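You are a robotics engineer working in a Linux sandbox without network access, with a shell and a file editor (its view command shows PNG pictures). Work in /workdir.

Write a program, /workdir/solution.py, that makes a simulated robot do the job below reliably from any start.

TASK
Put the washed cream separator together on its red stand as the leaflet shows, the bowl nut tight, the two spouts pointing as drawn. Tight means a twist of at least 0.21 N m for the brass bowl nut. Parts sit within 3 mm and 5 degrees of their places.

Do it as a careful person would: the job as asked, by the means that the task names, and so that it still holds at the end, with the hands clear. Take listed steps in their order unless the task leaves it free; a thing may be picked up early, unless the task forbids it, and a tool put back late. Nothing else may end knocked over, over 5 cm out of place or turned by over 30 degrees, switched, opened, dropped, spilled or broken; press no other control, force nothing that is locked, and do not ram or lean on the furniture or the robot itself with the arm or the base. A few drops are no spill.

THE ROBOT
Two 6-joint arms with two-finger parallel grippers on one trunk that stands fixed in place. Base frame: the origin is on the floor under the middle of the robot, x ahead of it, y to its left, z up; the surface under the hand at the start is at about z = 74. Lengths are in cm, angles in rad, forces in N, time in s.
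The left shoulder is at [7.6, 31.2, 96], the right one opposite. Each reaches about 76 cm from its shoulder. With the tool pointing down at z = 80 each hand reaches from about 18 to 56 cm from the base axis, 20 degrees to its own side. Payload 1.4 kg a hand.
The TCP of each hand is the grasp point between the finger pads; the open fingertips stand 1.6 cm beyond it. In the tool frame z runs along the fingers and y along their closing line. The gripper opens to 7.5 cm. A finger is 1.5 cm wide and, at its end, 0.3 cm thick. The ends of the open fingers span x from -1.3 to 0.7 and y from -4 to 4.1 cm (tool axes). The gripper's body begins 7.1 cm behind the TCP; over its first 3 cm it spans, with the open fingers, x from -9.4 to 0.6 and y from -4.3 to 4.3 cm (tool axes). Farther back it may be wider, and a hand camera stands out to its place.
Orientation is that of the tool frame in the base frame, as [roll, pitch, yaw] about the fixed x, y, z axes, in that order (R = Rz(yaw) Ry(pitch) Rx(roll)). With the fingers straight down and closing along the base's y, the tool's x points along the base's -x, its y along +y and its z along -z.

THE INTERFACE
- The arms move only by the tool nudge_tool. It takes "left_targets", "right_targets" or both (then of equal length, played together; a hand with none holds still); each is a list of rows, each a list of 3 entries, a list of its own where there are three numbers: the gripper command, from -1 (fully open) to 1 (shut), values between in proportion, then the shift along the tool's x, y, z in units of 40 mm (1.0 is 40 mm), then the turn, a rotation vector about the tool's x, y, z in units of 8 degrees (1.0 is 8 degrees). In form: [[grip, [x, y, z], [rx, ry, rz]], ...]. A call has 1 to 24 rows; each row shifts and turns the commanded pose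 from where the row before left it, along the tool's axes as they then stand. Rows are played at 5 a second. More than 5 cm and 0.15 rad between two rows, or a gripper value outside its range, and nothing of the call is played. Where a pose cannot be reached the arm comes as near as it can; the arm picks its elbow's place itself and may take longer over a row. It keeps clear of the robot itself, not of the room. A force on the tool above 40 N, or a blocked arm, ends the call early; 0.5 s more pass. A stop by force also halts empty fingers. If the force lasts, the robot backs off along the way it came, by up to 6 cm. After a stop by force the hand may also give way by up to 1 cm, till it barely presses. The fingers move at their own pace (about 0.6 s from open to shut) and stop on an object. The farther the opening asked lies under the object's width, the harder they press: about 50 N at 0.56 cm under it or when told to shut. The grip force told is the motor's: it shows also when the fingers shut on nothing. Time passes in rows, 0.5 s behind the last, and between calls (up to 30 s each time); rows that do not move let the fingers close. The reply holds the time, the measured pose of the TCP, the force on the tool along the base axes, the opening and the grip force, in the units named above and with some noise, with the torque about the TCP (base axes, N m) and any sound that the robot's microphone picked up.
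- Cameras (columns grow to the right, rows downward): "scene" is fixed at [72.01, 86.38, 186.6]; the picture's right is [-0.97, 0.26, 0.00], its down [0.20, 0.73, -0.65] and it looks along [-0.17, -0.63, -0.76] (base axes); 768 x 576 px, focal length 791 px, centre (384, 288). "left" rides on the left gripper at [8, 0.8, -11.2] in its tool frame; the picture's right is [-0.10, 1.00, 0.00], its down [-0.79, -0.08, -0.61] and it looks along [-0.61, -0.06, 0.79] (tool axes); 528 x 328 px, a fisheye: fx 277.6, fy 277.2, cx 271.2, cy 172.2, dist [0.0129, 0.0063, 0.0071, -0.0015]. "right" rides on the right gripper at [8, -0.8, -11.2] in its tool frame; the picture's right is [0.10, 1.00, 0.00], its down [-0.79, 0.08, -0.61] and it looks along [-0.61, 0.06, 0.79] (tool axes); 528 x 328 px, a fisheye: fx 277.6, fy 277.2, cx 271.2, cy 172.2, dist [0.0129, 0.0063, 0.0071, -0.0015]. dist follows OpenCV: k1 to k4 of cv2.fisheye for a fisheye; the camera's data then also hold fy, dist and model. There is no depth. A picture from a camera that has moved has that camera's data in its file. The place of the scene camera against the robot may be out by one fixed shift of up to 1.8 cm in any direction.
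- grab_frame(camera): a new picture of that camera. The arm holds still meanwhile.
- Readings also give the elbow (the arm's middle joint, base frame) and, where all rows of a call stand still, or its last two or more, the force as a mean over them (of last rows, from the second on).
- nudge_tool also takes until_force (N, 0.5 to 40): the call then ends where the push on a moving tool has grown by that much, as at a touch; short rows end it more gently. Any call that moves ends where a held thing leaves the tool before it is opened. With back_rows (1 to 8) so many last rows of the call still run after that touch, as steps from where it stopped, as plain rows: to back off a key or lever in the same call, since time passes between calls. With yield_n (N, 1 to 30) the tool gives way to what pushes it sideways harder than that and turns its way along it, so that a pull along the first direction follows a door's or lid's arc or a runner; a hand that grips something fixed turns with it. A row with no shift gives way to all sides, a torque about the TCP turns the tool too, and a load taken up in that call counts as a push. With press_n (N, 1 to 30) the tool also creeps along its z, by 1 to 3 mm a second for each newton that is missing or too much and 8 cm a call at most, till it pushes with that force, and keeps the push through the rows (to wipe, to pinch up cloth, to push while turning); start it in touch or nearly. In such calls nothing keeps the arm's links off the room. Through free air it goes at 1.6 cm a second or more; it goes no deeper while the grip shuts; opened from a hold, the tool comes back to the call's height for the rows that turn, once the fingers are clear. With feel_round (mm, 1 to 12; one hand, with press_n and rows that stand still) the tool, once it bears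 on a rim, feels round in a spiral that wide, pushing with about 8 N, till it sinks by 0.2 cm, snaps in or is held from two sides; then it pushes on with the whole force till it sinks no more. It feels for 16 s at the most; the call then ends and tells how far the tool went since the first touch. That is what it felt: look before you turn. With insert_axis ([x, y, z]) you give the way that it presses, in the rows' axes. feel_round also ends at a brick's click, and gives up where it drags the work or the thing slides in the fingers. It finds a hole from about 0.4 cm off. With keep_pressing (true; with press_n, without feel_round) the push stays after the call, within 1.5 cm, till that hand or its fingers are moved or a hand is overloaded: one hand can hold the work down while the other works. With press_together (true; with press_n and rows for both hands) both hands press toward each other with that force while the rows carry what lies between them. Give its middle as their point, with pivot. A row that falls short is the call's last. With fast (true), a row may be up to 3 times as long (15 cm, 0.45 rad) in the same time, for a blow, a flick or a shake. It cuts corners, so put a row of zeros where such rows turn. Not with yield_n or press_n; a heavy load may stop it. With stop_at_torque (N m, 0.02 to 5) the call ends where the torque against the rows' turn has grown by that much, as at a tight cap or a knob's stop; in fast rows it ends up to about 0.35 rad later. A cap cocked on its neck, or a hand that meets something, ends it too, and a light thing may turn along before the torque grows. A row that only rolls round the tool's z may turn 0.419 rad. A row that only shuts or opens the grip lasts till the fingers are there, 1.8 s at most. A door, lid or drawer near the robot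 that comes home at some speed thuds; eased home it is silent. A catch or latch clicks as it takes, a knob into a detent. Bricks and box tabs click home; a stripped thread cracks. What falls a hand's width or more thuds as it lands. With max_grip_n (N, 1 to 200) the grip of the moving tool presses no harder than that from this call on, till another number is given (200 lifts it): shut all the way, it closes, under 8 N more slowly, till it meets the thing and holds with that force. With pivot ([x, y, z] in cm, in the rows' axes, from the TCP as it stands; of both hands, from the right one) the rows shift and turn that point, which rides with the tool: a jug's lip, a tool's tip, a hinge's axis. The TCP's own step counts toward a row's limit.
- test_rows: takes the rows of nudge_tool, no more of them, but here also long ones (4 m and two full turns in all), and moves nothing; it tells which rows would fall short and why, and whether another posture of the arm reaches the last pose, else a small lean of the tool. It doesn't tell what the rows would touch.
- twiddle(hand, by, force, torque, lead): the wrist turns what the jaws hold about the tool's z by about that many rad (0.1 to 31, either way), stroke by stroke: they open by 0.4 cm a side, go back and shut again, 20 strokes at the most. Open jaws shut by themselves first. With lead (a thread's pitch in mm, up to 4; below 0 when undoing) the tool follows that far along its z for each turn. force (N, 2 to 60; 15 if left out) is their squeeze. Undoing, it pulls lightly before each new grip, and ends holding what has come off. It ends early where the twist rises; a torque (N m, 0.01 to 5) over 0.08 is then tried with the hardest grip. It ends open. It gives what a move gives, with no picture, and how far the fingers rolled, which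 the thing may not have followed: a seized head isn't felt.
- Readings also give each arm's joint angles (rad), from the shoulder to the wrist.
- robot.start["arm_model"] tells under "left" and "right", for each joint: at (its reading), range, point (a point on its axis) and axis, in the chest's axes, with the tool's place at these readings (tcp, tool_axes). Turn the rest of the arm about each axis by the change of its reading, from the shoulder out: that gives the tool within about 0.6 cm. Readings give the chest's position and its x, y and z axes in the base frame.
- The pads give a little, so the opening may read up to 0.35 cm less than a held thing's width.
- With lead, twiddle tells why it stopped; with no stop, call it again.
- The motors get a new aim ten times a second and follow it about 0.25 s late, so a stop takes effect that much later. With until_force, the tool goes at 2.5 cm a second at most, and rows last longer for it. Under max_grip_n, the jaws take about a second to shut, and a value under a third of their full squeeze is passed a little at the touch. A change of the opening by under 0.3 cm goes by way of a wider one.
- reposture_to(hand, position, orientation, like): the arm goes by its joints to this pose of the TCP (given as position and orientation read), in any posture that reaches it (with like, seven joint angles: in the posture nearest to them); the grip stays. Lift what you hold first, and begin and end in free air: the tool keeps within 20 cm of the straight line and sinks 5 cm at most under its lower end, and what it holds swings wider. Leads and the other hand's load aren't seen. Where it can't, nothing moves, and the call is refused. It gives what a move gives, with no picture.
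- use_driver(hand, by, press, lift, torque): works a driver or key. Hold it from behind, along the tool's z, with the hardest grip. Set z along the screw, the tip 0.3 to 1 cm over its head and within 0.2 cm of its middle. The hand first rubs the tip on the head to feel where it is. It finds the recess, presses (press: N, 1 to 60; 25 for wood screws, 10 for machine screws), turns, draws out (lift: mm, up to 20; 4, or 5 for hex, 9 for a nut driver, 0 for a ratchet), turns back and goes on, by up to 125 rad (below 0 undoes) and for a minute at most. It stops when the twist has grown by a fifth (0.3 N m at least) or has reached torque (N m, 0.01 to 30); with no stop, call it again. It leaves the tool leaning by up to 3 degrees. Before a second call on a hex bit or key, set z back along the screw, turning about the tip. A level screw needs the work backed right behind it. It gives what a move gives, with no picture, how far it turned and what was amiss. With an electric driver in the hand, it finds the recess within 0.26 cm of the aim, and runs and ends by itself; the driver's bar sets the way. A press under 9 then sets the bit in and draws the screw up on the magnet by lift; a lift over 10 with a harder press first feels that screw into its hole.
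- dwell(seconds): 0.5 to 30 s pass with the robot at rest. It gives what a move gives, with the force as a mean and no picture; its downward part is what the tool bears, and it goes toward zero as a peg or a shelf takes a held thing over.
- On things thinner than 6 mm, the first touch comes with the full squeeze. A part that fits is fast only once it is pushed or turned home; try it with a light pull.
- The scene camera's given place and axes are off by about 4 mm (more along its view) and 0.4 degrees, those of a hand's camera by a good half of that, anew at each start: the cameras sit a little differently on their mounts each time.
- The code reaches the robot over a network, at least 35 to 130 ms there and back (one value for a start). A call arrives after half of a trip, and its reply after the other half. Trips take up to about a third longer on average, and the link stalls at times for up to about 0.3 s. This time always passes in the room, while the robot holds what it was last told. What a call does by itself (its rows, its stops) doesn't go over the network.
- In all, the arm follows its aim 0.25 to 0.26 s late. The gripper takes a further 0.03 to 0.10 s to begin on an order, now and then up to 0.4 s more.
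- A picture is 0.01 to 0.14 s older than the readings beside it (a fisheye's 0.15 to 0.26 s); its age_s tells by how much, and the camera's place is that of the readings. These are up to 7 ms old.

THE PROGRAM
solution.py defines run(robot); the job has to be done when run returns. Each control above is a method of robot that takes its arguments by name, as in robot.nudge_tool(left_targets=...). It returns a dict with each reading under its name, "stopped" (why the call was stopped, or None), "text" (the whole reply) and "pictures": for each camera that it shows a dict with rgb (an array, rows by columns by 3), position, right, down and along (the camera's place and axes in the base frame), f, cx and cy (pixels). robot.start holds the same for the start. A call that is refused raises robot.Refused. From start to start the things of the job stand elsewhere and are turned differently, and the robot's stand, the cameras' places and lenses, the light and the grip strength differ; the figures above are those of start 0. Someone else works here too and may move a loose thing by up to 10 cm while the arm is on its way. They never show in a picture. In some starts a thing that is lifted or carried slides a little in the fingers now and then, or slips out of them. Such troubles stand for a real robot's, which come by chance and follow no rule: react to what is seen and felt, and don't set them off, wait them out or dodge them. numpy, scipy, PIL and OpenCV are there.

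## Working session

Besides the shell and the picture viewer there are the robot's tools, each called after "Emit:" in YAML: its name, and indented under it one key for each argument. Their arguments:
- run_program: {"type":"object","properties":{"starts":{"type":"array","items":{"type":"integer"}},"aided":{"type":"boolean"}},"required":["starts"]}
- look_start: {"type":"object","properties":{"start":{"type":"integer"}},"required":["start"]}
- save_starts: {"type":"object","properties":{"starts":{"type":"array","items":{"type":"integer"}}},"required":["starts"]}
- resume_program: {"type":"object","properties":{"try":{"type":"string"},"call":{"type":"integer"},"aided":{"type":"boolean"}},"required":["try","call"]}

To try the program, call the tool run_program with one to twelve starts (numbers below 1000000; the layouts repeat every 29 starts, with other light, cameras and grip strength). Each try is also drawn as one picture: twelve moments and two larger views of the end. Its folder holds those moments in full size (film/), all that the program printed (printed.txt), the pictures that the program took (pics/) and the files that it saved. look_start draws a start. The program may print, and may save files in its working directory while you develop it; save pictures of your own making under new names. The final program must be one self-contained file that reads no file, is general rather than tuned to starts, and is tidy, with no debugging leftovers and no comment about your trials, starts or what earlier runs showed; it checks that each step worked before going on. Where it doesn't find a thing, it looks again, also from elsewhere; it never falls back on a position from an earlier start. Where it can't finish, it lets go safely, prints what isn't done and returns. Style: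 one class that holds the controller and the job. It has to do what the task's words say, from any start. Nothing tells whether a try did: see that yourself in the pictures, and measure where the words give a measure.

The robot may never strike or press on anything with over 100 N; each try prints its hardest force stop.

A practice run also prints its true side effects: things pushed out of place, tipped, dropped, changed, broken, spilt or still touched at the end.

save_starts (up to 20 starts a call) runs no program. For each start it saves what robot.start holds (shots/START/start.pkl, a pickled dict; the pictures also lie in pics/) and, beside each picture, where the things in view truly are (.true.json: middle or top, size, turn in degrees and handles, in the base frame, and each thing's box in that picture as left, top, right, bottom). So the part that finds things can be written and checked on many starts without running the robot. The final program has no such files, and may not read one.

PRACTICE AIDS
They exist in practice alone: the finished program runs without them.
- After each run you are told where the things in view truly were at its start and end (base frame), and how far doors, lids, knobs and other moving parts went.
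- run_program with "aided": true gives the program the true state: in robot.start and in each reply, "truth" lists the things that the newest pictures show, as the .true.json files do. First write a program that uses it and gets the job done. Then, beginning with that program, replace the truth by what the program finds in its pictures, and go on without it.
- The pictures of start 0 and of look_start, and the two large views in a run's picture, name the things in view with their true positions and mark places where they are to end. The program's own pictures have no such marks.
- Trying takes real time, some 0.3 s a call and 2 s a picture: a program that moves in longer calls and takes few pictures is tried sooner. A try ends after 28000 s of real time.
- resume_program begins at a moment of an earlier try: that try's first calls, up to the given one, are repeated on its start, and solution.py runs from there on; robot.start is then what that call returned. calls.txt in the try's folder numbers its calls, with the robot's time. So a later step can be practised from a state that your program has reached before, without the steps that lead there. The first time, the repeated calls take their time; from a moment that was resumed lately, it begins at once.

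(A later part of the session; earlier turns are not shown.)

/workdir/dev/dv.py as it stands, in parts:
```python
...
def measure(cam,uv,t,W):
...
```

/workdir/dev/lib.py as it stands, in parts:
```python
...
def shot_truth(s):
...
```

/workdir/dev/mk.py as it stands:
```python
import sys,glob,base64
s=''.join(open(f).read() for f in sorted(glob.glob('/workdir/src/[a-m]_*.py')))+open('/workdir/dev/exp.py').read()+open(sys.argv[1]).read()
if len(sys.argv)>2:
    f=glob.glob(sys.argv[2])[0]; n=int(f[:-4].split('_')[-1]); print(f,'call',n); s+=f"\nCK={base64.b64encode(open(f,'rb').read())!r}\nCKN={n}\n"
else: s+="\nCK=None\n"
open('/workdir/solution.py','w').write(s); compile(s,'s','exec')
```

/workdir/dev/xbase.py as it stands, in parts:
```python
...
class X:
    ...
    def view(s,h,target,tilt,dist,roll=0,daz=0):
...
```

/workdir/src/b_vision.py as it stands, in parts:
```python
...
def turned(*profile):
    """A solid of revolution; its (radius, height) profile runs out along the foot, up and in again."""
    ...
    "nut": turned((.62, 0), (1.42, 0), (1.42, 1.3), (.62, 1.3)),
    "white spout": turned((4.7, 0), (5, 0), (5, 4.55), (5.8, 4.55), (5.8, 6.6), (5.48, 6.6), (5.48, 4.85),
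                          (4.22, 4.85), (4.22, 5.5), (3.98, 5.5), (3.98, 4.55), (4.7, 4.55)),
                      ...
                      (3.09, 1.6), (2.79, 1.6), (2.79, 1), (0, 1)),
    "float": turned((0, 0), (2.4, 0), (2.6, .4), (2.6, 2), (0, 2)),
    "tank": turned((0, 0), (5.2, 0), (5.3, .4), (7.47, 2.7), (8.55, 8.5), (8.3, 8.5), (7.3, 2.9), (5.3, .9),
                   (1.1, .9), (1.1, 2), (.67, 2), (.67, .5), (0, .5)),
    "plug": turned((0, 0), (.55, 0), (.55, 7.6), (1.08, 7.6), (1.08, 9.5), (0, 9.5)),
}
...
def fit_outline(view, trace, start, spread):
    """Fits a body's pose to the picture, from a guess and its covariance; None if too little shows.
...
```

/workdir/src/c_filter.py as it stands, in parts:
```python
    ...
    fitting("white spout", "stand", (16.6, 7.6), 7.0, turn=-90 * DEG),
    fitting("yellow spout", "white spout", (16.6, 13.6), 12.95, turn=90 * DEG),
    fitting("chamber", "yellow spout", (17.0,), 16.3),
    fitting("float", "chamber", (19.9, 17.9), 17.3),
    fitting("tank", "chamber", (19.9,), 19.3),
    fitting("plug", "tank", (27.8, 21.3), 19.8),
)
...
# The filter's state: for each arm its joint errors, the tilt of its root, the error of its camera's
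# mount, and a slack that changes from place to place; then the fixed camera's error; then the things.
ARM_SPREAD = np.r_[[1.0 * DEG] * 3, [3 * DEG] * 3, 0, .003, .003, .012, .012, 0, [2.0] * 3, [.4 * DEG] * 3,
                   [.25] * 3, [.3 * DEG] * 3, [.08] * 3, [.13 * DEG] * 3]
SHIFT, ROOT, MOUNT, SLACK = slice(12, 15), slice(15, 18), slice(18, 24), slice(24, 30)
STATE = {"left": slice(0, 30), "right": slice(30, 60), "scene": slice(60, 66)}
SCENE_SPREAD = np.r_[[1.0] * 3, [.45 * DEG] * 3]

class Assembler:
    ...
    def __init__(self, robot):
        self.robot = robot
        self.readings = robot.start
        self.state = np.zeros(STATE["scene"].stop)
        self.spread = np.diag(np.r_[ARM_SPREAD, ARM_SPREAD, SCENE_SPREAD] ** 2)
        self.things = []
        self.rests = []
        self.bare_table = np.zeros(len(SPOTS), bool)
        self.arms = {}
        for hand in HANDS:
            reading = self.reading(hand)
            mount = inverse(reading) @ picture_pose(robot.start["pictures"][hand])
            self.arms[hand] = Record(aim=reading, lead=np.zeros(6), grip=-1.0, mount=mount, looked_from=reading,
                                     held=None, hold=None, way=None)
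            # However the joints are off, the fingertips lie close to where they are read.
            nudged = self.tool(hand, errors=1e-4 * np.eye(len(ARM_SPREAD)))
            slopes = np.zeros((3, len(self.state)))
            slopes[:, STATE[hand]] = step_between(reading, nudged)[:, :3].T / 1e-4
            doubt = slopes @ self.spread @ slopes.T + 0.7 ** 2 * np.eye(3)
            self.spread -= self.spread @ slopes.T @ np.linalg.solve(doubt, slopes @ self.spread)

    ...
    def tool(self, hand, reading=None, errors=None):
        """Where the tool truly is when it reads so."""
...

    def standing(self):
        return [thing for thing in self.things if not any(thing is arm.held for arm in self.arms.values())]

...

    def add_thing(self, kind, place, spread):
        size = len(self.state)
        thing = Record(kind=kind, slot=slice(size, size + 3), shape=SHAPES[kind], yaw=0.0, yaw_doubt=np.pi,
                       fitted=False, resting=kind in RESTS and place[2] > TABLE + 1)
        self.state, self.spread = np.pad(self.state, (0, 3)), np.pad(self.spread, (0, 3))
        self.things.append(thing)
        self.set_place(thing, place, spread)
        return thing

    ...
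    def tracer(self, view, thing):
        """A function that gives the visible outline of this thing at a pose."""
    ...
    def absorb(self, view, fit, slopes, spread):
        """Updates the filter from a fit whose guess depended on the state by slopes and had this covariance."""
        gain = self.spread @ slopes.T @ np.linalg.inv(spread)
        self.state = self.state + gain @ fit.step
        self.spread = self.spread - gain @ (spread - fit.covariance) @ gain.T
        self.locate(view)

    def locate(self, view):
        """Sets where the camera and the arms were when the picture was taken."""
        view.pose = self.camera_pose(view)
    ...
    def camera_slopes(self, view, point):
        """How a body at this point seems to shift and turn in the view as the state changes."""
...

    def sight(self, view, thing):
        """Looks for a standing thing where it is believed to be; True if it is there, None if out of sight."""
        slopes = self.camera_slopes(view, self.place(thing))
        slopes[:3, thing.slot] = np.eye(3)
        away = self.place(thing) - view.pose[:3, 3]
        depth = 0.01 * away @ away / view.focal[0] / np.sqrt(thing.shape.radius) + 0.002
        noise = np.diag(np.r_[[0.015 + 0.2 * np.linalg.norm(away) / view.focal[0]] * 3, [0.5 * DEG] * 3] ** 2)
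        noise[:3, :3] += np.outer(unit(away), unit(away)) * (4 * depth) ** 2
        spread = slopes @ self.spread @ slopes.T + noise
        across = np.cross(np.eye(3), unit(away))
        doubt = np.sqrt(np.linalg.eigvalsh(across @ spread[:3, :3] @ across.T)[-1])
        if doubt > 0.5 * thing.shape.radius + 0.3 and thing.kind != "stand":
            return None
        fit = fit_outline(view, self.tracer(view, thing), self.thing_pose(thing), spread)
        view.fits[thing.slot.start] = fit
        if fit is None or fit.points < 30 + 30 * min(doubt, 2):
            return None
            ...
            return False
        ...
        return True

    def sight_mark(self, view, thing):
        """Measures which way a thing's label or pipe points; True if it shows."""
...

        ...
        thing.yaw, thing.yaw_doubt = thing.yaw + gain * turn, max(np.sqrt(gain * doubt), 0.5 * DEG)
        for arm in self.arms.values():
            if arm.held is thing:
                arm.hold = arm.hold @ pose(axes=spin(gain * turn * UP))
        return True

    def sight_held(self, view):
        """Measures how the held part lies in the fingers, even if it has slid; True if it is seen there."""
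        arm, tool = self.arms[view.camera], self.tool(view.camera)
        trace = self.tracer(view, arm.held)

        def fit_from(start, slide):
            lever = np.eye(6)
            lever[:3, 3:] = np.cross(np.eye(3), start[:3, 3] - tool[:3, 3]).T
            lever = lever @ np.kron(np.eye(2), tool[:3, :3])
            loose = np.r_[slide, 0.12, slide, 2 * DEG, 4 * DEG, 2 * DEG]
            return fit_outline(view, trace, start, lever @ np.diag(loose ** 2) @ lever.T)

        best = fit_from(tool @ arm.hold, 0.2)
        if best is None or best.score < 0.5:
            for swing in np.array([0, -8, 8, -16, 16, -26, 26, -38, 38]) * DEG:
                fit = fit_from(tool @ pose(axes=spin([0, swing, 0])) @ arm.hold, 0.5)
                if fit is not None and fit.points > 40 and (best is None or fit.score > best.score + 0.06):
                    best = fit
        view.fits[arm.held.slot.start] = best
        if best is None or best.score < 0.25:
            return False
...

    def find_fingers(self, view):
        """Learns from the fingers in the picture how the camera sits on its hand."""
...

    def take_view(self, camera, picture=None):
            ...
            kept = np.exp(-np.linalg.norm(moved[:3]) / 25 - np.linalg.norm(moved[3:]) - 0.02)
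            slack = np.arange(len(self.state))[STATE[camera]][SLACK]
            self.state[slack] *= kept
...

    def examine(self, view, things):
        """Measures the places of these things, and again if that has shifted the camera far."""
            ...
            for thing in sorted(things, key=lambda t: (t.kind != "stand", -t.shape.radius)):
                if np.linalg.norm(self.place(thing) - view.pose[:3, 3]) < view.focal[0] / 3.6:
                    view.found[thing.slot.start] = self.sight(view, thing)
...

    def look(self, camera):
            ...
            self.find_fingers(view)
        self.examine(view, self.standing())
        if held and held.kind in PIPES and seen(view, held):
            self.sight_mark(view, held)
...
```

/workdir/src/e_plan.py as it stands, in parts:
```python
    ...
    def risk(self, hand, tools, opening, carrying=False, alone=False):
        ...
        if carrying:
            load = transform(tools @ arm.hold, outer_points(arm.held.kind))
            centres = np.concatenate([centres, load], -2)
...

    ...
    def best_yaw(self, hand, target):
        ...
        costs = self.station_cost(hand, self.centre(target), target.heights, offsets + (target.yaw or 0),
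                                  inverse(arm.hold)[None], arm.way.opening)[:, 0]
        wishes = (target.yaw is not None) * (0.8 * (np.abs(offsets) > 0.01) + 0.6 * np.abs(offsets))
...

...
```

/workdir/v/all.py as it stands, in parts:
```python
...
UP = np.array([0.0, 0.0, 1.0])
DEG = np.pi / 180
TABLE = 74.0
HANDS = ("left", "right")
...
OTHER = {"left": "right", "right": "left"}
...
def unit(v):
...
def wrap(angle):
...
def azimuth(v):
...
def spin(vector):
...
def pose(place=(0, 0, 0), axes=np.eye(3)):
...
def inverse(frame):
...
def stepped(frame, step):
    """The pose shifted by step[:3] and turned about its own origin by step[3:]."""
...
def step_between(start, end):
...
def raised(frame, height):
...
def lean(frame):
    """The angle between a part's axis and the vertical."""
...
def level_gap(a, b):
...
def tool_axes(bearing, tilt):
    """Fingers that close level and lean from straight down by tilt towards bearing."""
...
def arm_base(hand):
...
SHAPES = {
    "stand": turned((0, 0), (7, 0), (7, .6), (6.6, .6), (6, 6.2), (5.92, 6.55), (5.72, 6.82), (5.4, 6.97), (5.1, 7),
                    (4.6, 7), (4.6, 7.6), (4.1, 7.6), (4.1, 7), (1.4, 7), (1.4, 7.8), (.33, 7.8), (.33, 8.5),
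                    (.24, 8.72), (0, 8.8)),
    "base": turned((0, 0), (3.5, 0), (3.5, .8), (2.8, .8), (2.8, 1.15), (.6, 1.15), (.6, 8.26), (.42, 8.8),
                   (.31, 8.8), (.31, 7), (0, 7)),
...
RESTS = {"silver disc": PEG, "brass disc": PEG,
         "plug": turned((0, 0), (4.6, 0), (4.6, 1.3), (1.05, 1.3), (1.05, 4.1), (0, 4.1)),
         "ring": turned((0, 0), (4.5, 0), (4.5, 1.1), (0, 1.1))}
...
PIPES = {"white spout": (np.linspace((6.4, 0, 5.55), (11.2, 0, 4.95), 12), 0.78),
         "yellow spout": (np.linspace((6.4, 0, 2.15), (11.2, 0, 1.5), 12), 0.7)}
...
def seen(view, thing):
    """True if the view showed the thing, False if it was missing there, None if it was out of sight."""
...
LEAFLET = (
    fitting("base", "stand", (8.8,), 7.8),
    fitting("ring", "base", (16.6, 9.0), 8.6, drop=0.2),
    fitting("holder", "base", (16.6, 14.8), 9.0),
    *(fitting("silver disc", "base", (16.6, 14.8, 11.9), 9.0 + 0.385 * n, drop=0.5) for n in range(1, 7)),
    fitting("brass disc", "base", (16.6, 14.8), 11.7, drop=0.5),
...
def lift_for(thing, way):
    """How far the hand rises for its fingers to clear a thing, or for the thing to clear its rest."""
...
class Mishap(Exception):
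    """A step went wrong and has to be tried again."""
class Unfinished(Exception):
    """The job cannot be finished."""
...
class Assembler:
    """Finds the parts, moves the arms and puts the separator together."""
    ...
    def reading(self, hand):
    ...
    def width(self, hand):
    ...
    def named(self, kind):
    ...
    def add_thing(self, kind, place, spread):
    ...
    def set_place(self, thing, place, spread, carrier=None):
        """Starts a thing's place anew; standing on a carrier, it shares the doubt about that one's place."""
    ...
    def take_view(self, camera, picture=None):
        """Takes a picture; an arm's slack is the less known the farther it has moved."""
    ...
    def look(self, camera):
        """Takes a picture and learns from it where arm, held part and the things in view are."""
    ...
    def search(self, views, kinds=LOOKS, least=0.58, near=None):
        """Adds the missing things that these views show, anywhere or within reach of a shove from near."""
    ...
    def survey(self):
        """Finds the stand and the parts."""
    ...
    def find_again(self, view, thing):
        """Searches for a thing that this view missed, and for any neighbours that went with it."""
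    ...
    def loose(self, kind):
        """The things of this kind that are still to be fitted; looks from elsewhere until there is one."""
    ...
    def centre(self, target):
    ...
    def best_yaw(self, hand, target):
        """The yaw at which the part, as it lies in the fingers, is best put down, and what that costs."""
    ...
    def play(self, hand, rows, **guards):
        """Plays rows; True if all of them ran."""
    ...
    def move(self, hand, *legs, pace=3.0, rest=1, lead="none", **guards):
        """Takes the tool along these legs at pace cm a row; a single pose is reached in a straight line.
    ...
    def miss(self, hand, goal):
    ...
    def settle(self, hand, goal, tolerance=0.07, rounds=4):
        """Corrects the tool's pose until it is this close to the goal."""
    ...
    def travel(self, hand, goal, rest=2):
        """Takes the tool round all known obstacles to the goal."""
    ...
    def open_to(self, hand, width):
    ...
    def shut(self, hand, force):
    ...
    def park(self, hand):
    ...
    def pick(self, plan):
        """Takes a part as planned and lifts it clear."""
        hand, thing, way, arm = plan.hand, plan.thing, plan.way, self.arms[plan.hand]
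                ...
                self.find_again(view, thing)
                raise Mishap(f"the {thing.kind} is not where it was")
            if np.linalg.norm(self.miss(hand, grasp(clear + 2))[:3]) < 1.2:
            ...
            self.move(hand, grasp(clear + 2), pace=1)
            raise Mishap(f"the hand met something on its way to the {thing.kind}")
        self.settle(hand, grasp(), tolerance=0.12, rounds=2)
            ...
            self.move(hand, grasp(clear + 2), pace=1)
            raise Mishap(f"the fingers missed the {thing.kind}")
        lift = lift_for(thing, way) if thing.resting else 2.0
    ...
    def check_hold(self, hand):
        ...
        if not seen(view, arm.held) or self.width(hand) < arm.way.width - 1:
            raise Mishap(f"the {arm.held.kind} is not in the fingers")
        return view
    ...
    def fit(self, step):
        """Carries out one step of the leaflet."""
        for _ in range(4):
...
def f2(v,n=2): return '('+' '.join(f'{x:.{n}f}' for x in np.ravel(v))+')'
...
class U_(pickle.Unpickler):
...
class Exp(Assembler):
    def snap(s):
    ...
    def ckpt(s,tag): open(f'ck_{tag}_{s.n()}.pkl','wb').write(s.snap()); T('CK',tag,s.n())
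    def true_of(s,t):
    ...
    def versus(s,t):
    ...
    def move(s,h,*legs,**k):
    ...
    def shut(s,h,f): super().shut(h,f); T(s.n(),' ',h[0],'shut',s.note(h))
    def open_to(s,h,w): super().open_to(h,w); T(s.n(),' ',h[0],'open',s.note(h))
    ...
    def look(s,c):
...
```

```bash
cd /workdir; python - <<'E'
p='src/b_vision.py'; s=open(p).read()
a=s.index('    "white spout": turned('); b=s.index('    "float": turned(')
s=s[:a]+'''    "white spout": turned((4.7, 0), (5, 0), (5, 4.55), (5.8, 4.55), (5.8, 6.6), (5.5, 6.6), (5.5, 4.8), (4.2, 4.8),
                          (4.2, 5.45), (3.9, 5.5), (3.9, 4.5), (4.7, 4.5)),
    "yellow spout": turned((2.6, 0), (5.2, 0), (5.2, .62), (5.8, .62), (5.8, 4), (5.5, 4), (5.5, .92), (2.9, .92),
                           (2.9, 1.5), (2.6, 1.5)),
    "chamber": turned((0, 0), (5.2, 0), (5.2, .62), (5.8, .62), (5.8, 3.6), (5.5, 3.6), (5.5, 1.04), (3.1, 1.04),
                      (3.1, 1.68), (2.8, 1.62), (2.8, 1.04), (0, 1.04)),
'''+s[b:]
a=s.index('    "tank": turned('); b=s.index('    "plug": turned((0, 0), (.55')
s=s[:a]+'''    "tank": turned((0, 0), (5.2, 0), (5.2, .6), (5.7, .6), (7.35, 2.58), (7.52, 3), (8.55, 8.39), (8.26, 8.5),
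                   (7.24, 3.07), (7.07, 2.69), (5.44, 1.05), (1.1, 1.05), (1.1, 2), (.67, 2), (.67, .9), (0, .9)),
'''+s[b:]
open(p,'w').write(s)

p='src/c_filter.py'; s=open(p).read()
s=s.replace('(16.6, 13.6), 12.95,','(16.6, 13.6), 13.0,').replace('(17.0,), 16.3)','(17.0,), 16.4)').replace('(19.9, 17.9), 17.3)','(20.0, 18.1), 17.4)').replace('(19.9,), 19.3)','(20.0,), 19.4)').replace('(27.8, 21.3), 19.8)','(27.9, 21.4), 20.4)')
s=s.replace('''# mount, and a slack that changes from place to place; then the fixed camera's error; then the things.''','''# mount, a slack that changes from place to place, and how far a held part has slid in its fingers;
# then the fixed camera's error; then the places of the things.''')
s=s.replace('''[.08] * 3, [.13 * DEG] * 3]
SHIFT, ROOT, MOUNT, SLACK = slice(12, 15), slice(15, 18), slice(18, 24), slice(24, 30)
STATE = {"left": slice(0, 30), "right": slice(30, 60), "scene": slice(60, 66)}
''','''[.08] * 3, [.13 * DEG] * 3, [0] * 6]
SHIFT, ROOT, MOUNT, SLACK, SLIDE = slice(12, 15), slice(15, 18), slice(18, 24), slice(24, 30), slice(30, 36)
STATE = {"left": slice(0, 36), "right": slice(36, 72), "scene": slice(72, 78)}
SLIDE_SPREAD = np.array([0.2, 0.12, 0.2, 2 * DEG, 4 * DEG, 2 * DEG])
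''')
s=s.replace("held=None, hold=None, way=None)","held=None, grasp=None, way=None)")
a=s.index('    def standing(self)'); b=s.index('    def add_thing')
s=s[:a]+'''    def holder(self, thing):
        return next((hand for hand in HANDS if self.arms[hand].held is thing), None)

    def standing(self):
        return [thing for thing in self.things if not self.holder(thing)]

    def place(self, thing):
        return self.state[thing.slot]

    def hold(self, hand, errors=None):
        """The pose of the held part in the tool's frame."""
        errors = self.state[STATE[hand]] if errors is None else errors
        return stepped(np.eye(4), errors[..., SLIDE]) @ self.arms[hand].grasp

    def thing_pose(self, thing):
        """The pose of a thing's foot; its x runs toward its label or pipe."""
        hand = self.holder(thing)
        return self.tool(hand) @ self.hold(hand) if hand else pose(self.place(thing), spin(thing.yaw * UP))

    def fade(self, hand, part, kept, spread):
        """Keeps only this share of what is known about a part of an arm's state, and adds this doubt."""
        slot = np.arange(len(self.state))[STATE[hand]][part]
        self.state[slot] *= kept
        self.spread[slot] *= kept
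        self.spread[:, slot] *= kept
        self.spread[slot, slot] += spread ** 2

'''+s[b:]
a=s.index('    def sight(self'); b=s.index('    def sight_mark')
s=s[:a]+'''    def measure(self, view, thing):
        """Fits a thing's outline near where it is believed to be; None if too little shows or is known."""
        frame, hand = self.thing_pose(thing), self.holder(thing)
        slopes = self.camera_slopes(view, frame[:3, 3])
        if hand:
            errors = self.state[STATE[hand]] + 1e-4 * np.eye(len(ARM_SPREAD))
            nudged = self.tool(hand, errors=errors) @ self.hold(hand, errors)
            slopes[:, STATE[hand]] += step_between(frame, nudged).T / 1e-4
        else:
            slopes[:3, thing.slot] = np.eye(3)
        away = frame[:3, 3] - view.pose[:3, 3]
        depth = 0.01 * away @ away / view.focal[0] / np.sqrt(thing.shape.radius) + 0.002
        noise = np.diag(np.r_[[0.015 + 0.2 * np.linalg.norm(away) / view.focal[0]] * 3, [0.5 * DEG] * 3] ** 2)
        noise[:3, :3] += np.outer(unit(away), unit(away)) * (4 * depth) ** 2
        spread = slopes @ self.spread @ slopes.T + noise
        across = np.cross(np.eye(3), unit(away))
        doubt = np.sqrt(np.linalg.eigvalsh(across @ spread[:3, :3] @ across.T)[-1])
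        if doubt > 0.5 * thing.shape.radius + 0.3 and thing.kind != "stand" and hand != view.camera:
            return None
        fit = fit_outline(view, self.tracer(view, thing), frame, spread)
        if fit is None or fit.points < 30 + 30 * min(doubt, 2):
            return None
        fit.slopes, fit.prior, fit.good = slopes, spread, fit.score > 0.28 + 0.05 * min(doubt, 1) and fit.surprise < 25
        return fit

    def sight(self, view, thing):
        """Looks for a thing where it is believed to be; True if it is there, None if out of sight."""
        fit = view.fits[thing.slot.start] = self.measure(view, thing)
        if fit and fit.good:
            self.absorb(view, fit, fit.slopes, fit.prior)
        return fit and bool(fit.good)

'''+s[b:]
s=s.replace('''        for arm in self.arms.values():
            if arm.held is thing:
                arm.hold = arm.hold @ pose(axes=spin(gain * turn * UP))
''','''        if self.holder(thing):
            self.arms[self.holder(thing)].grasp @= pose(axes=spin(gain * turn * UP))
''')
a=s.index('    def sight_held'); b=s.index('    def find_fingers')
s=s[:a]+'''    def sight_held(self, view):
        """Measures how the held part lies in the fingers, even if it has slid; True if it is seen there."""
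        hand, held = view.camera, self.arms[view.camera].held
        state, spread, best = self.state, self.spread, Record(merit=0, fit=None, state=self.state, spread=self.spread)
        for swing, looseness in ((0, 0.5), (0, 2), (-16, 2), (16, 2), (-34, 2), (34, 2)):
            self.state, self.spread = state.copy(), spread.copy()
            self.state[STATE[hand]][SLIDE][4] += swing * DEG
            self.fade(hand, SLIDE, 1, looseness * SLIDE_SPREAD)
            fit = self.measure(view, held)
            merit = (fit.score - 0.2 - 0.04 * looseness) * np.sqrt(fit.points) if fit and fit.good else 0
            if merit > best.merit:
                best = Record(merit=merit, fit=fit, state=self.state, spread=self.spread)
            if merit and fit.score > 0.5 and not swing:
                break
        self.state, self.spread, view.fits[held.slot.start] = best.state, best.spread, best.fit
        if best.fit:
            self.absorb(view, best.fit, best.fit.slopes, best.fit.prior)
        return bool(best.fit)

'''+s[b:]
a=s.index('            slack = np.arange'); b=s.index('        self.locate(view)\n        return view\n\n    def examine')
s=s[:a]+'''            self.fade(camera, SLACK, kept, np.sqrt(1 - kept ** 2) * ARM_SPREAD[SLACK])
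'''+s[b:]
s=s.replace("if np.linalg.norm(self.place(thing) - view.pose[:3, 3]) < view.focal[0] / 3.6:","if np.linalg.norm(self.thing_pose(thing)[:3, 3] - view.pose[:3, 3]) < view.focal[0] / 3.6:")
s=s.replace('''        self.examine(view, self.standing())
        if held''','''        self.examine(view, [thing for thing in self.things if thing is not held])
        if held''')
open(p,'w').write(s)
p='src/e_plan.py'; s=open(p).read()
s=s.replace('tools @ arm.hold','tools @ self.hold(hand)').replace('inverse(arm.hold)[None]','inverse(self.hold(hand))[None]')
open(p,'w').write(s)
E
python -c "import numpy; print(numpy.__version__)"; python --version; grep -n "arm.hold\|\.hold\b" src/*.py | grep -v "self.hold"
```

```text
2.3.5
Python 3.13.15
src/g_job.py:37:        arm.hold = inverse(plan.grip) @ pose(axes=spin((thing.yaw - plan.bearing) * UP))
src/g_job.py:53:            return pose([*self.centre(target)[:2], TABLE + height], spin(yaw * UP)) @ inverse(arm.hold)
```

```bash
cd /workdir/dev; cat > s7.py <<'E'
from lib import *
for s in (0,6,7):
    print([(k,f2(p,0),round(a/DEG)) for k,p,a in shot_truth(s) if k not in SHAPES or k in('stand',*PIPES)])
for s in (0,6,7,10,12):
    b=U_(open(f'../v/A_020_start{s}.pkl','rb')).load()
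    print(s,[(t.kind,round(t.yaw/DEG)) for t in b['things'] if t.kind in('stand',*PIPES)],[(k,round(a/DEG)) for k,p,a in shot_truth(s) if 'stand' in k])
for s in range(29): print(s,len([1 for k,p,a in shot_truth(s) if k in SHAPES]),end='; ')
E
python s7.py
```

```text
[('white spout', '(77 3 74)', 99), ('yellow spout', '(26 -18 74)', 51)]
[('white spout', '(65 42 74)', -91), ('yellow spout', '(46 -34 74)', 110)]
[('white spout', '(67 16 74)', 176), ('yellow spout', '(40 -46 74)', -153)]
0 [('stand', 135), ('yellow spout', 51), ('white spout', 98)] []
6 [('stand', -180), ('yellow spout', 110), ('white spout', 154)] []
7 [('stand', 180), ('yellow spout', -153), ('white spout', 176)] []
10 [('stand', 180), ('white spout', -18), ('yellow spout', 124)] []
12 [('stand', 180), ('yellow spout', 51), ('white spout', -147)] []
0 16; 1 16; 2 16; 3 16; 4 16; 5 16; 6 16; 7 16; 8 16; 9 16; 10 16; 11 16; 12 16; 13 16; 14 16; 15 16; 16 16; 17 16; 18 16; 19 16; 20 16; 21 16; 22 16; 23 16; 24 16; 25 16; 26 16; 27 16; 28 16; 
```

```bash
cd /workdir/dev; python - <<'E'
from lib import *
d=json.load(open('/workdir/shots/0/pics/000_scene.true.json')); print(d.keys())
print([(t['name'],t['centre'],t['yaw']) for t in d['things']])
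for s in (0,6,7,10,12,13,17,18,20,26):
    b=U_(open(f'../v/A_020_start{s}.pkl','rb')).load()
    print(s,[(f2(b['state'][t.slot],0),round(t.yaw/DEG),round(t.yaw_doubt/DEG,1)) for t in b['things'] if t.kind in('stand',)],end=' ')
E
```

```text
dict_keys(['time_s', 'things'])
[('bowl base', [60.8, -3.6, 78.4], -39.0), ('black sealing ring', [37.8, 6.0, 75.6], -128.0), ('disc holder', [23.9, -1.3, 76.3], -116.0), ('silver disc', [62.1, 31.7, 77.7], -137.0), ('silver disc', [55.9, 26.0, 77.7], -137.0), ('silver disc', [43.7, 14.5, 77.7], -137.0), ('silver disc', [67.8, 25.6, 77.7], -137.0), ('silver disc', [61.7, 19.8, 77.7], -137.0), ('silver disc', [55.6, 14.1, 77.7], -137.0), ('brass disc', [49.8, 20.2, 78.2], -137.0), ('bowl hood', [66.2, -15.8, 77.0], -55.0), ('white milk spout', [76.1, 5.9, 77.3], 99.0), ('yellow cream spout', [27.4, -15.3, 76.0], 51.0), ('blue float chamber', [51.4, -24.9, 75.8], 50.0), ('orange float', [34.2, -36.3, 75.0], 149.0), ('milk tank', [38.1, -53.7, 78.2], -45.0)]
0 [('(46 -7 74)', 135, np.float64(0.4))] 6 [('(58 9 74)', -180, np.float64(0.4))] 7 [('(53 -12 74)', 180, np.float64(0.3))] 10 [('(53 8 74)', 180, np.float64(0.4))] 12 [('(57 8 74)', 180, np.float64(0.4))] 13 [('(58 8 74)', 179, np.float64(0.4))] 17 [('(54 3 74)', 180, np.float64(0.4))] 18 [('(43 -39 74)', 133, np.float64(0.5))] 20 [('(48 2 74)', 180, np.float64(0.4))] 26 [('(39 -37 74)', 134, np.float64(0.4))] 
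```

```bash
cd /workdir; ls runs | tr '\n' ' '; cat dev/j5.py | head -80; for r in runs/017* runs/018*; do echo $r; tail -25 $r/printed.txt | cut -c1-220; done
```

```text
003_start5 004_start5 005_start5 006_start5 006_start7 006_start9 007_start5 008_start5 009_start20 009_start5 010_start5 011_start5 012_start5 013_start5 014_start5 015_start5 016_start5 017_start5 018_start5 019_start0 019_start10 019_start12 019_start18 019_start26 019_start6 020_start0 020_start10 020_start12 020_start13 020_start17 020_start18 020_start20 020_start26 020_start6 020_start7 021_start3 021_start5 021_start7 def job(A):
    A.setup([('stand',np.array([48.01,2.92,74]),0,None)])
    h='left'; A.park('right'); A.hop(h,A.at(h,(40,4,93),22),z=95,rest=3); A.look(h); A.look('scene')
    eye=np.array(A.robot.start['pictures']['scene']['position']); p=np.array([52,32,100.]); d=unit(eye-p)
    z=unit(np.cross(d,UP)); z*=np.sign(z[0])
    for x,y in ((np.cross(d,z),d),(-d,np.cross(z,-d)),(np.cross(-d,z),-d)):
        g=pose(p,np.stack([x,y,z],1)); q,sp=A.joints(h,g); print(q,sp)
        if (q<JOINT_LOW).any() or (q>JOINT_HIGH).any(): continue
        A.move(h,g,rest=5); A.say(h,'x',g)
        for w in (7.5,2.9): A.open_to(h,w); A.robot.dwell(seconds=.5); A.look('scene')
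runs/017_start5
pre nut True [ 35.42 -12.93  74.  ]
226 near z77.73 miss[ 0.3  -0.04 -1.79][ 0.2 -0.1  0.1] F [0.0, -0.4, 2.7] w 4.49 0.1
227 at z75.92 miss[-0.07  0.13  0.01][-0.3 -0.   0.3] F [1.3, 1.4, -0.9] w 4.49 0.1
228 shut z75.92 miss[-0.07  0.08  0.01][-0.1 -0.1  0.1] F [-0.1, -0.3, 1.0] w 2.88 9.7
230 lifted True d[-0.13 -0.07  0.14][ 0.1 -0.3  0. ] z80.73  F [-0.2, -0.1, -3.4] w 2.88 10.1
  est [ 35.55 -13.    78.74] 0.03332361236839193 true []
hover True [ 0.03  0.01 -0.03] [ 0.1  0.1 -0.1] est [47.98  2.63 92.31] true [] axis [48.    2.95]
233 down z93.49 miss[ 0.01  0.07 -0.01][ 0.1  0.6 -0. ] F [8.4, 4.2, 1.0] w 2.88 10.1
234 down z93.20 miss[-0.21 -0.07 -0.37][-0.5  0.4 -0. ] F [-7.0, -3.5, -2.7] w 2.88 9.9
235 in 16.4 z92.40 miss[ 0.12 -0.15 -0.03][-0.3 -0.1 -0.2] F [-5.5, -3.2, -2.2] w 2.88 9.7
236 in 16.2 z92.25 miss[-0.05 -0.08 -0.08][-0.3 -0.1  0.2] F [-6.1, -3.2, -2.0] w 2.88 10.1
 held True [47.93  3.1  90.38] 0.4 true []
238 press z92.01 miss[-0.04 -0.12 -0.18][-0.2 -0.1 -0. ] F [6.0, 4.6, 3.7] w 2.88 9.9
[48.03  3.08 90.03]
240 pre z84.95 miss[0.53 0.09 0.01][ 0.2 -0.2  0.5] F [-3.9, 1.0, 1.5] w 7.49 0.1
243 in z84.83 miss[ 0.16 -0.06  0.03][0.2 0.1 0.1] F [-7.3, 8.4, 2.6] w 7.49 0.2
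246 shut z84.60 miss[0.16 0.09 0.25][-0.1 -0.7  0.7] F [-7.7, 7.0, 0.3] w 6.33 24.7
247 turn 0 z92.04 miss[-0.36  0.86 -0.21][  1.2  -0.3 -47.6] F [4.5, 1.3, 2.4] w 2.96 12.3 stopped in row 8 (right hand): the torque grew by the amount asked; the commanded pose is 
    0.03 -0.06 True [48.39  2.26 90.25] 6.5 [([48.3, 2.5, 81.4], 7, 71.0)] [([48.3, 2.5, 82.9], 7, -148.0)] [([48.5, 2.1, 89.9], 7, -84.0)]
runs/018_start5
[-0.23  0.34  1.99 -0.67  0.75  0.55] 21.41516599469533
5 x z99.85 miss[0.13 0.16 0.15][ 0.3 -0.2 -0.1] F [0.4, -0.2, 1.8] w 7.5 0.0
[-0.1   0.26  2.18 -0.78  0.61 -1.02] 25.44989565075025
12 x z100.01 miss[ 0.06 -0.2  -0.01][-0.6 -0.5 -0.3] F [-3.5, -0.5, 1.7] w 2.94 0.1
[-0.12  0.52  2.19 -1.04  0.64 -2.59] 25.49084261796957
```

```bash
cd /workdir; for r in runs/015* runs/016*; do echo $r; grep -A1 "turn" $r/printed.txt | cut -c1-200 | tail -24; done; cat dev/j4.py | head -50
```

```text
runs/015_start5
241 turn 0 z92.94 miss[ 0.24  0.11 -0.91][-2.   0.6 -0.8] F [6.2, 3.9, -1.5] w 2.86 14.4
[-0.03, -0.02, -0.01] [47.75  2.83 91.  ]
242 turn 1 z93.02 miss[ 0.28  0.08 -0.98][-2.1  0.2 -1.1] F [4.8, 3.2, -0.7] w 2.86 14.5
[0.03, 0.03, 0.04] [47.68  2.88 91.07]
243 turn 2 z93.56 miss[ 0.23 -0.01 -1.52][-2.6  0.6 -0.9] F [-6.1, -5.0, -1.7] w 2.86 14.7
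[0.06, 0.0, 0.04] [47.72  3.01 91.62]
244 turn 3 z93.50 miss[ 0.18 -0.12 -1.46][-2.7  0.8 -0.9] F [-5.3, -5.7, -2.8] w 2.86 14.2
[0.07, -0.02, 0.04] [47.77  3.15 91.55]
runs/016_start5
239 turn 0 z92.11 miss[ 0.01 -0.18 -0.32][-0.4  0.2 -0.1] F [-5.1, -6.5, -4.5] w 2.84 14.4
    [0.08, -0.05, 0.02] True [47.8   3.07 90.16] 0.4 [([47.9, 3.0, 81.8], 0, -16.0)] [([47.9, 2.9, 83.2], 0, 124.0)]
245 turn 1 z92.16 miss[-0.13 -0.01 -0.21][-0.2  0.3 -0.7] F [-6.0, -5.5, -0.6] w 2.87 14.3
    [-0.01, -0.02, 0.02] True [48.18  2.95 89.98] 1.5 [([48.1, 3.0, 81.8], 1, -60.0)] [([48.0, 2.9, 83.1], 1, 80.0)]
251 turn 2 z91.82 miss[-0.12 -0.15 -0.04][-0.2  0.  -0.7] F [-4.8, -5.7, -0.2] w 2.84 13.3
    [0.06, -0.04, 0.06] True [48.09  3.06 89.97] 1.0 [([48.0, 3.0, 81.8], 0, -108.0)] [([48.0, 3.1, 83.1], 0, 32.0)]
257 turn 3 z91.74 miss[-0.04 -0.14  0.03][-0.5 -0.2 -0.8] F [-6.5, -5.1, 0.1] w 2.84 10.9
    [0.08, -0.04, 0.0] True [48.01  3.08 90.  ] 0.9 [([48.0, 3.0, 81.8], 0, -159.0)] [([48.0, 3.1, 83.1], 0, -18.0)]
263 turn 4 z91.79 miss[ 0.08 -0.13  0.  ][-0.2 -0.5 -0.8] F [1.8, 0.2, 0.8] w 2.88 9.3
    [0.02, 0.08, 0.04] True [47.92  3.03 89.97] 0.8 [([47.9, 3.0, 81.8], 0, 132.0)] [([48.0, 3.0, 83.1], 0, -88.0)]
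269 turn 5 z91.98 miss[-0.14 -0.06 -0.21][-0.3  0.3 -0.9] F [-3.6, -4.2, 0.4] w 2.89 9.9
    [0.01, 0.04, 0.06] True [48.12  2.93 89.91] 0.7 [([48.0, 3.0, 81.8], 0, 80.0)] [([48.1, 3.0, 83.1], 0, -139.0)]
275 turn 6 z91.73 miss[-0.04 -0.03 -0.03][-0.2  0.2 -0.6] F [-0.3, -1.3, 0.0] w 2.86 10.4
    [-0.01, 0.02, 0.06] True [47.96  2.97 89.9 ] 0.4 [([47.9, 3.0, 81.8], 0, 22.0)] [([48.0, 2.9, 83.1], 0, 163.0)]
281 turn 7 z91.69 miss[-0.08 -0.03  0.01][-0.1  0.3 -0.6] F [4.0, 2.8, 3.9] w 2.86 9.5
    [0.02, 0.04, 0.05] True [47.97  2.97 89.92] 0.9 [([47.9, 3.0, 81.8], 0, -39.0)] [([47.9, 2.9, 83.1], 0, 102.0)]
287 turn 8 z91.70 miss[-0.05 -0.08  0.01][-0.  -0.2 -0.4] F [-4.9, -5.7, -0.8] w 2.86 9.8
    [0.07, -0.06, 0.03] True [47.94  2.98 89.89] 0.7 [([47.9, 3.0, 81.8], 0, -116.0)] [([47.8, 3.0, 83.1], 0, 25.0)]
293 turn 9 z91.70 miss[ 0.05 -0.07 -0.01][-0.3 -0.3 -0.9] F [1.1, 0.5, -0.1] w 2.86 10.9
    [0.0, 0.08, 0.07] True [47.83  2.97 89.92] 0.4 [([47.9, 3.0, 81.8], 1, 178.0)] [([47.9, 3.1, 83.1], 1, -42.0)]
299 turn 10 z91.83 miss[-0.13 -0.07 -0.12][-0.3 -0.  -1.1] F [-0.8, -2.8, -0.1] w 2.86 10.4
    [-0.04, -0.03, 0.04] True [48.04  2.97 89.87] 1.0 [([48.0, 3.0, 81.8], 0, 124.0)] [([48.1, 3.1, 83.1], 0, -95.0)]
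305 turn 11 z91.62 miss[ 0.06 -0.07  0.04][ 0.  -0.4 -0.6] F [-5.1, -5.9, -0.3] w 2.88 10.1
    [0.06, -0.03, 0.05] True [47.85  2.97 89.9 ] 0.8 [([47.9, 3.0, 81.8], 1, 47.0)] [([48.0, 2.9, 83.1], 1, -173.0)]
def job(A):
    st=A.get('stand'); base=A.get('base'); h='right'; nut=A.get('nut'); hood=A.get('hood'); o='left'
    A.pick(h,nut,30,.25,.3,15,opening=4.5,z=95)
    A.put(h,base,16.6,16,16.2,daz=45,steps=(16.4,),letgo=False,force=20)
    P=lambda z:np.r_[A.place(base)[:2],TABLE+z]
    g=A.goal(h,P(15.85)); A.move(h,g,pace=.15,exact=None,rest=3); A.say(h,f'press',g); print(A.thing_pose(nut)[:3,3])
    G=lambda back:pose(-back*heading(azimuth(P(0)-arm_base(o))-30*DEG))@A.grasp(o,hood,65,.5,.4,daz=-30)
    A.arms[o].grip=-1
    A.move(o,raised(G(12),8),G(8),G(4.5),rest=3); A.say(o,'pre',G(4.5)); A.look(o)
    A.move(o,G(3.5),pace=.5,exact=True); A.move(o,G(0),pace=.7,exact=True); A.say(o,'in',G(0)); A.look(o);  A.move(o,G(0),pace=.7,exact=True); A.shut(o,25); A.say(o,'shut',G(0))
    g0=g
    about=lambda a,g:pose(P(0),spin(-a*DEG*UP))@pose(-P(0))@g
    for s in range(19):
        gs=[about(a,g) for a in range(10,81,10)]
        ok=A.move(h,*gs,exact=None,rest=3,stop_at_torque=.35); A.say(h,f'turn {s}',gs[-1])
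        v=A.look(h); T=A.thing_pose(nut); print('   ',A.readings[h+'_ft_torque'][2],A.readings[o+'_ft_torque'][2],v.holding,T[:3,3],round(lean(T)/DEG,1),A.truth('base'),A.truth('hood'),A.truth('brass bowl nut'))
        a0=int(wrap(azimuth(g[:3,1])-azimuth(A.tool(h)[:3,1]))/DEG)
        A.open_to(h,4.2); g=raised(g0,T[2,3]-P(15.85)[2])
        if not ok: break
        A.move(h,*[about(a,g) for a in range(a0,-1,-10)],exact=False); A.move(h,g,exact=True); A.shut(h,20); g=raised(g,-.15)
```

```bash
cd /workdir/dev; cat > s8.py <<'E'
from lib import *
# truth-built assemblers for all layouts
class R0:
    def __init__(s,st): s.start=st
for s in range(29):
    st=pickle.load(open(f'../shots/{s}/start.pkl','rb')); A=Assembler(R0(st))
    v=A.take_view('scene',st['pictures']['scene']); A.search([v],['stand']); 
    stand=A.named('stand')[0]; tr=shot_truth(s)
    for k,p,a in tr:
        t=A.add_thing(k,p,(.02,.02,.02)); t.yaw=a; t.yaw_doubt=.01
    A.examine(v,A.things); A.search([v],['nut','plug'],least=.45)
    A.state[:78]=0
    print(s,f2(A.place(stand)[:2],0),[round(float(level_gap(A.place(stand),arm_base(h)))) for h in HANDS],round(stand.yaw/DEG),round(stand.yaw_doubt/DEG),[(k,f2(A.place(t)[:2],0)) for k in('nut','plug') for t in A.named(k)])
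    A.__class__=Exp; A.readings=dict(A.readings); open(f'../v/T_{s}.pkl','wb').write(A.snap())
E
python s8.py
```

```text
0 (47 -7) [55, 47] 134 0 [('nut', '(20 -8)'), ('plug', '(49 8)')]
1 (48 3) [50, 53] -178 0 [('nut', '(63 -8)'), ('plug', '(42 15)')]Traceback (most recent call last):
  File "/workdir/dev/s8.py", line 8, in <module>
    stand=A.named('stand')[0]; tr=shot_truth(s)
          ~~~~~~~~~~~~~~~~^^^
IndexError: list index out of range
```

```bash
cd /workdir/dev; sed -i "s/    stand=A.named('stand')\[0\]; tr=shot_truth(s)/    if not A.named('stand'): A.search([v],['stand'],least=.3); print('weak',end=' ')\n    if not A.named('stand'): print(s,'no stand'); continue\n    stand=A.named('stand')[0]; tr=shot_truth(s)/" s8.py; python s8.py
```

```text
0 (47 -7) [55, 47] 134 0 [('nut', '(20 -8)'), ('plug', '(49 8)')]
1 (48 3) [50, 53] -178 0 [('nut', '(63 -8)'), ('plug', '(42 15)')]
weak 2 (53 -17) [66, 49] 0 180 [('nut', '(45 -29)'), ('plug', '(45 -4)')]
3 (53 3) [54, 58] -179 0 [('plug', '(44 14)')]
weak 4 (48 -2) [53, 50] 0 180 [('plug', '(40 11)')]
5 (48 3) [50, 53] 0 180 [('nut', '(35 -13)'), ('plug', '(39 16)')]
6 (58 8) [56, 64] -180 0 [('plug', '(51 21)')]
7 (53 -12) [63, 50] 179 0 [('nut', '(42 -22)'), ('plug', '(46 -0)')]
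8 (58 8) [56, 64] 0 180 [('nut', '(49 -9)'), ('plug', '(51 20)')]
9 (53 -7) [60, 52] -179 0 [('plug', '(43 5)')]
10 (53 8) [52, 60] 179 0 [('nut', '(39 -2)'), ('plug', '(45 19)')]
11 (53 3) [54, 57] 178 1 [('plug', '(46 16)')]
12 (58 8) [56, 64] -180 0 [('nut', '(37 -1)'), ('plug', '(51 20)')]
13 (58 8) [56, 64] 178 0 [('nut', '(52 -7)'), ('plug', '(52 21)')]
14 (53 -12) [63, 50] 178 0 [('plug', '(45 -0)')]
15 (53 3) [54, 57] 0 180 [('nut', '(30 -14)'), ('plug', '(45 12)')]
16 (53 -2) [57, 55] 0 180 [('nut', '(48 -22)'), ('plug', '(48 9)')]
17 (53 3) [54, 57] 0 180 [('nut', '(43 -49)'), ('plug', '(45 17)')]
18 (43 -39) [78, 38] 0 180 [('nut', '(33 -48)'), ('plug', '(46 -24)')]
19 (53 3) [54, 57] 0 180 [('nut', '(38 -13)'), ('plug', '(46 16)')]
20 (48 3) [50, 53] 0 180 [('nut', '(89 -19)'), ('plug', '(41 16)')]
21 (53 8) [52, 60] 0 180 [('plug', '(44 21)')]
22 (48 -7) [56, 48] 0 180 [('nut', '(91 -24)'), ('plug', '(41 6)')]
weak 23 (48 5) [49, 55] 0 180 [('nut', '(36 -18)')]
24 (53 3) [54, 57] 143 1 [('nut', '(58 -23)'), ('plug', '(47 16)')]
weak 25 no stand
26 (40 -35) [73, 34] 132 0 [('nut', '(32 -43)'), ('plug', '(42 -21)')]
27 (48 8) [47, 56] -178 1 [('nut', '(52 -2)'), ('plug', '(41 21)')]
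28 (58 3) [59, 62] -180 0 [('nut', '(45 -15)'), ('plug', '(50 14)')]
```

```bash
cd /workdir; cat > src/g_job.py <<'E'

    # ------------------------------------------------------------ picking up and putting down

    def pick(self, plan):
        """Takes a part as planned and lifts it clear."""
        hand, thing, way, arm = plan.hand, plan.thing, plan.way, self.arms[plan.hand]
        clear, yaw = thing.shape.height - way.floor, thing.yaw

        def grasp(height=0.0):
            return pose(self.place(thing) + height * UP, spin(plan.bearing * UP)) @ plan.approach

        self.park(OTHER[hand])
        arm.grip = 1 - way.opening / 3.75
        for _ in range(3):
            self.travel(hand, grasp(clear + 2), rest=3)
            view = self.look(hand)
            if not seen(view, thing):
                self.find_again(view, thing)
                raise Mishap(f"the {thing.kind} is not where it was")
            if abs(wrap(thing.yaw - yaw)) > 8 * DEG:
                raise Mishap(f"the {thing.kind} points another way than it seemed")
            if np.linalg.norm(self.miss(hand, grasp(clear + 2))[:3]) < 1.2:
                break
        self.move(hand, grasp(clear + 0.4), pace=0.8, lead="now")
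        self.settle(hand, grasp(clear + 0.4), tolerance=0.15)
        if not self.move(hand, grasp(), pace=0.6, lead="now", until_force=16):
            self.move(hand, grasp(clear + 2), pace=1)
            raise Mishap(f"the hand met something on its way to the {thing.kind}")
        self.settle(hand, grasp(), tolerance=0.12, rounds=2)
        self.shut(hand, way.force)
        if abs(self.width(hand) - way.width) > 0.5:
            self.open_to(hand, way.opening)
            self.move(hand, grasp(clear + 2), pace=1)
            raise Mishap(f"the fingers missed the {thing.kind}")
        lift = lift_for(thing, way) if thing.resting else 2.5
        if thing.resting:
            self.rests.append((RESTS[thing.kind], np.r_[self.place(thing)[:2], TABLE]))
        arm.held, arm.way, thing.resting, thing.fitted = thing, way, False, False
        arm.grasp = inverse(plan.grip) @ pose(axes=spin((thing.yaw - plan.bearing) * UP))
        self.fade(hand, SLIDE, 0, SLIDE_SPREAD)
        thing.yaw_doubt += 8 * DEG
        self.move(hand, raised(self.tool(hand), lift), pace=0.8, rest=3, lead="now")
        self.check_hold(hand)

    def check_hold(self, hand):
        """Measures how the part lies in the fingers; large parts fill the hand's view, so also from afar."""
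        view, arm = self.look(hand), self.arms[hand]
        if not seen(view, arm.held) or self.width(hand) < arm.way.width - 1:
            raise Mishap(f"the {arm.held.kind} is not in the fingers")
        if arm.way.wall:
            self.look("scene")

    def lower(self, hand, target, aside):
        """Lowers the held part onto its target, passing each narrow place with care; True if it got there."""
        arm = self.arms[hand]
        yaw, floor = self.best_yaw(hand, target)[0], target.seat + target.drop

        def goal(height):
            place = np.r_[self.centre(target)[:2] + aside, TABLE + height]
            return pose(place, spin(yaw * UP)) @ inverse(self.hold(hand))

        self.travel(hand, goal(target.gates[0] + 2), rest=3)
        self.check_hold(hand)
        for gate in target.gates:
            self.move(hand, goal(gate + 0.5), pace=0.5, rest=3, lead="now", until_force=18)
            if gate == target.gates[0]:
                self.check_hold(hand)
            self.settle(hand, goal(gate + 0.35))
        if self.move(hand, goal(floor + 0.3), pace=0.4, lead="now", until_force=18):
            self.move(hand, goal(floor - 0.1), pace=0.3, rest=3, lead="now", until_force=18)
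        self.check_hold(hand)
        frame = self.thing_pose(arm.held)
        return frame[2, 3] < TABLE + floor + 0.3 and lean(frame) < 8 * DEG

    def put(self, hand, target):
        """Brings the held part to its target and lets go; where it is caught, it tries a little to each side."""
        for aside in ((0, 0), (0, 0), (0.15, 0), (-0.15, 0), (0, 0.15), (0, -0.15)):
            if self.lower(hand, target, aside):
                return self.let_go(hand, target)
            rise = TABLE + target.gates[0] + 2 - self.thing_pose(self.arms[hand].held)[2, 3]
            self.move(hand, raised(self.tool(hand), rise), pace=0.8)
        raise Mishap(f"the {self.arms[hand].held.kind} does not go in")

    def let_go(self, hand, target):
        arm = self.arms[hand]
        thing, frame = arm.held, self.thing_pose(arm.held)
        self.open_to(hand, arm.way.opening)
        arm.held, thing.yaw, thing.yaw_doubt = None, azimuth(frame[:3, 0]), thing.yaw_doubt + 2 * DEG
        self.set_place(thing, [*self.centre(target)[:2], TABLE + target.seat], (0.1, 0.1, 0.3), target.carrier)
        thing.fitted = target.carrier is not None
        top = max(TABLE + target.gates[0], self.place(thing)[2] + thing.shape.height)
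        self.move(hand, raised(self.tool(hand), top + 1.5 - frame[2, 3] - arm.way.floor), pace=1, rest=3, lead="now")
        return self.look(hand)

    # ------------------------------------------------------------ the job

    def fit(self, step):
        """Carries out one step of the leaflet."""
        for _ in range(4):
            try:
                target = self.target(step)
                things = sorted(self.loose(step.kind), key=lambda t: min(level_gap(self.place(t), arm_base(h)) for h in HANDS))
                plan = self.plan(things[0], target)
                self.pick(plan)
                self.put(plan.hand, target)
                return
            except Mishap as mishap:
                print(mishap)
                if any(arm.held for arm in self.arms.values()):
                    break
        raise Unfinished(step.kind)

E
cat > dev/k3.py <<'E'
def spin_test(A,h,base,tag):
    arm=A.arms[h]; P=A.place(base).copy(); b=azimuth(P-arm_base(h))
    G=lambda z,a=0:pose(P+z*UP,tool_axes(b+a,0))
    arm.grip=1-4/3.75; A.travel(h,G(12.5,.6),rest=3); A.look(h); P=A.place(base).copy(); A.move(h,G(10.6,.6),lead='now'); A.settle(h,G(10.6,.6)); A.move(h,G(8.0,.6),pace=.6,lead='now'); A.shut(h,200)
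    for k,press in enumerate((1,10,20,29)):
        out=[]
        for sgn in (1,-1):
            for j in range(3):
                A.play(h,[[1.,[0,0,0],[0,0,sgn*.6]]]*4,press_n=press); r=A.readings
                out.append('%.2f/%.0f'%(r[h+'_ft_torque'][2],r[h+'_wrist_force'][2]))
        v=A.look(h); print(tag,press,*out,A.versus(base)[-22:],A.true_of(base)[3]['yaw'])
    arm.aim=A.reading(h); A.move(h,A.tool(h)); A.open_to(h,4); A.move(h,G(13,.6))
def job(A):
    A.survey(); A.ckpt('survey')
    base=A.named('base')[0]; stand=A.named('stand')[0]
    if level_gap(A.place(stand),arm_base('right'))<42:
        A.focus=base
        if level_gap(A.place(base),arm_base('right'))<50: spin_test(A,'right',base,'table')
        A.fit(LEAFLET[0]); spin_test(A,'right',base,'pin'); return
    for k,step in enumerate(LEAFLET[:12]):
        A.fit(step); t=A.focus; A.ckpt(str(k)); print(A.versus(t))
E
cd dev; python mk.py k3.py; python - <<'E'
from lib import *
for s in (18,26): print([(k,f2(p,0)) for k,p,a in shot_truth(s) if k in ('base','hood','holder','ring')])
E
```

```text
[('base', '(58 -36 74)'), ('ring', '(33 -30 75)'), ('holder', '(55 -47 74)'), ('hood', '(67 -41 74)')]
[('base', '(52 -47 74)'), ('ring', '(27 -22 75)'), ('holder', '(20 -28 74)'), ('hood', '(60 -38 74)')]
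```

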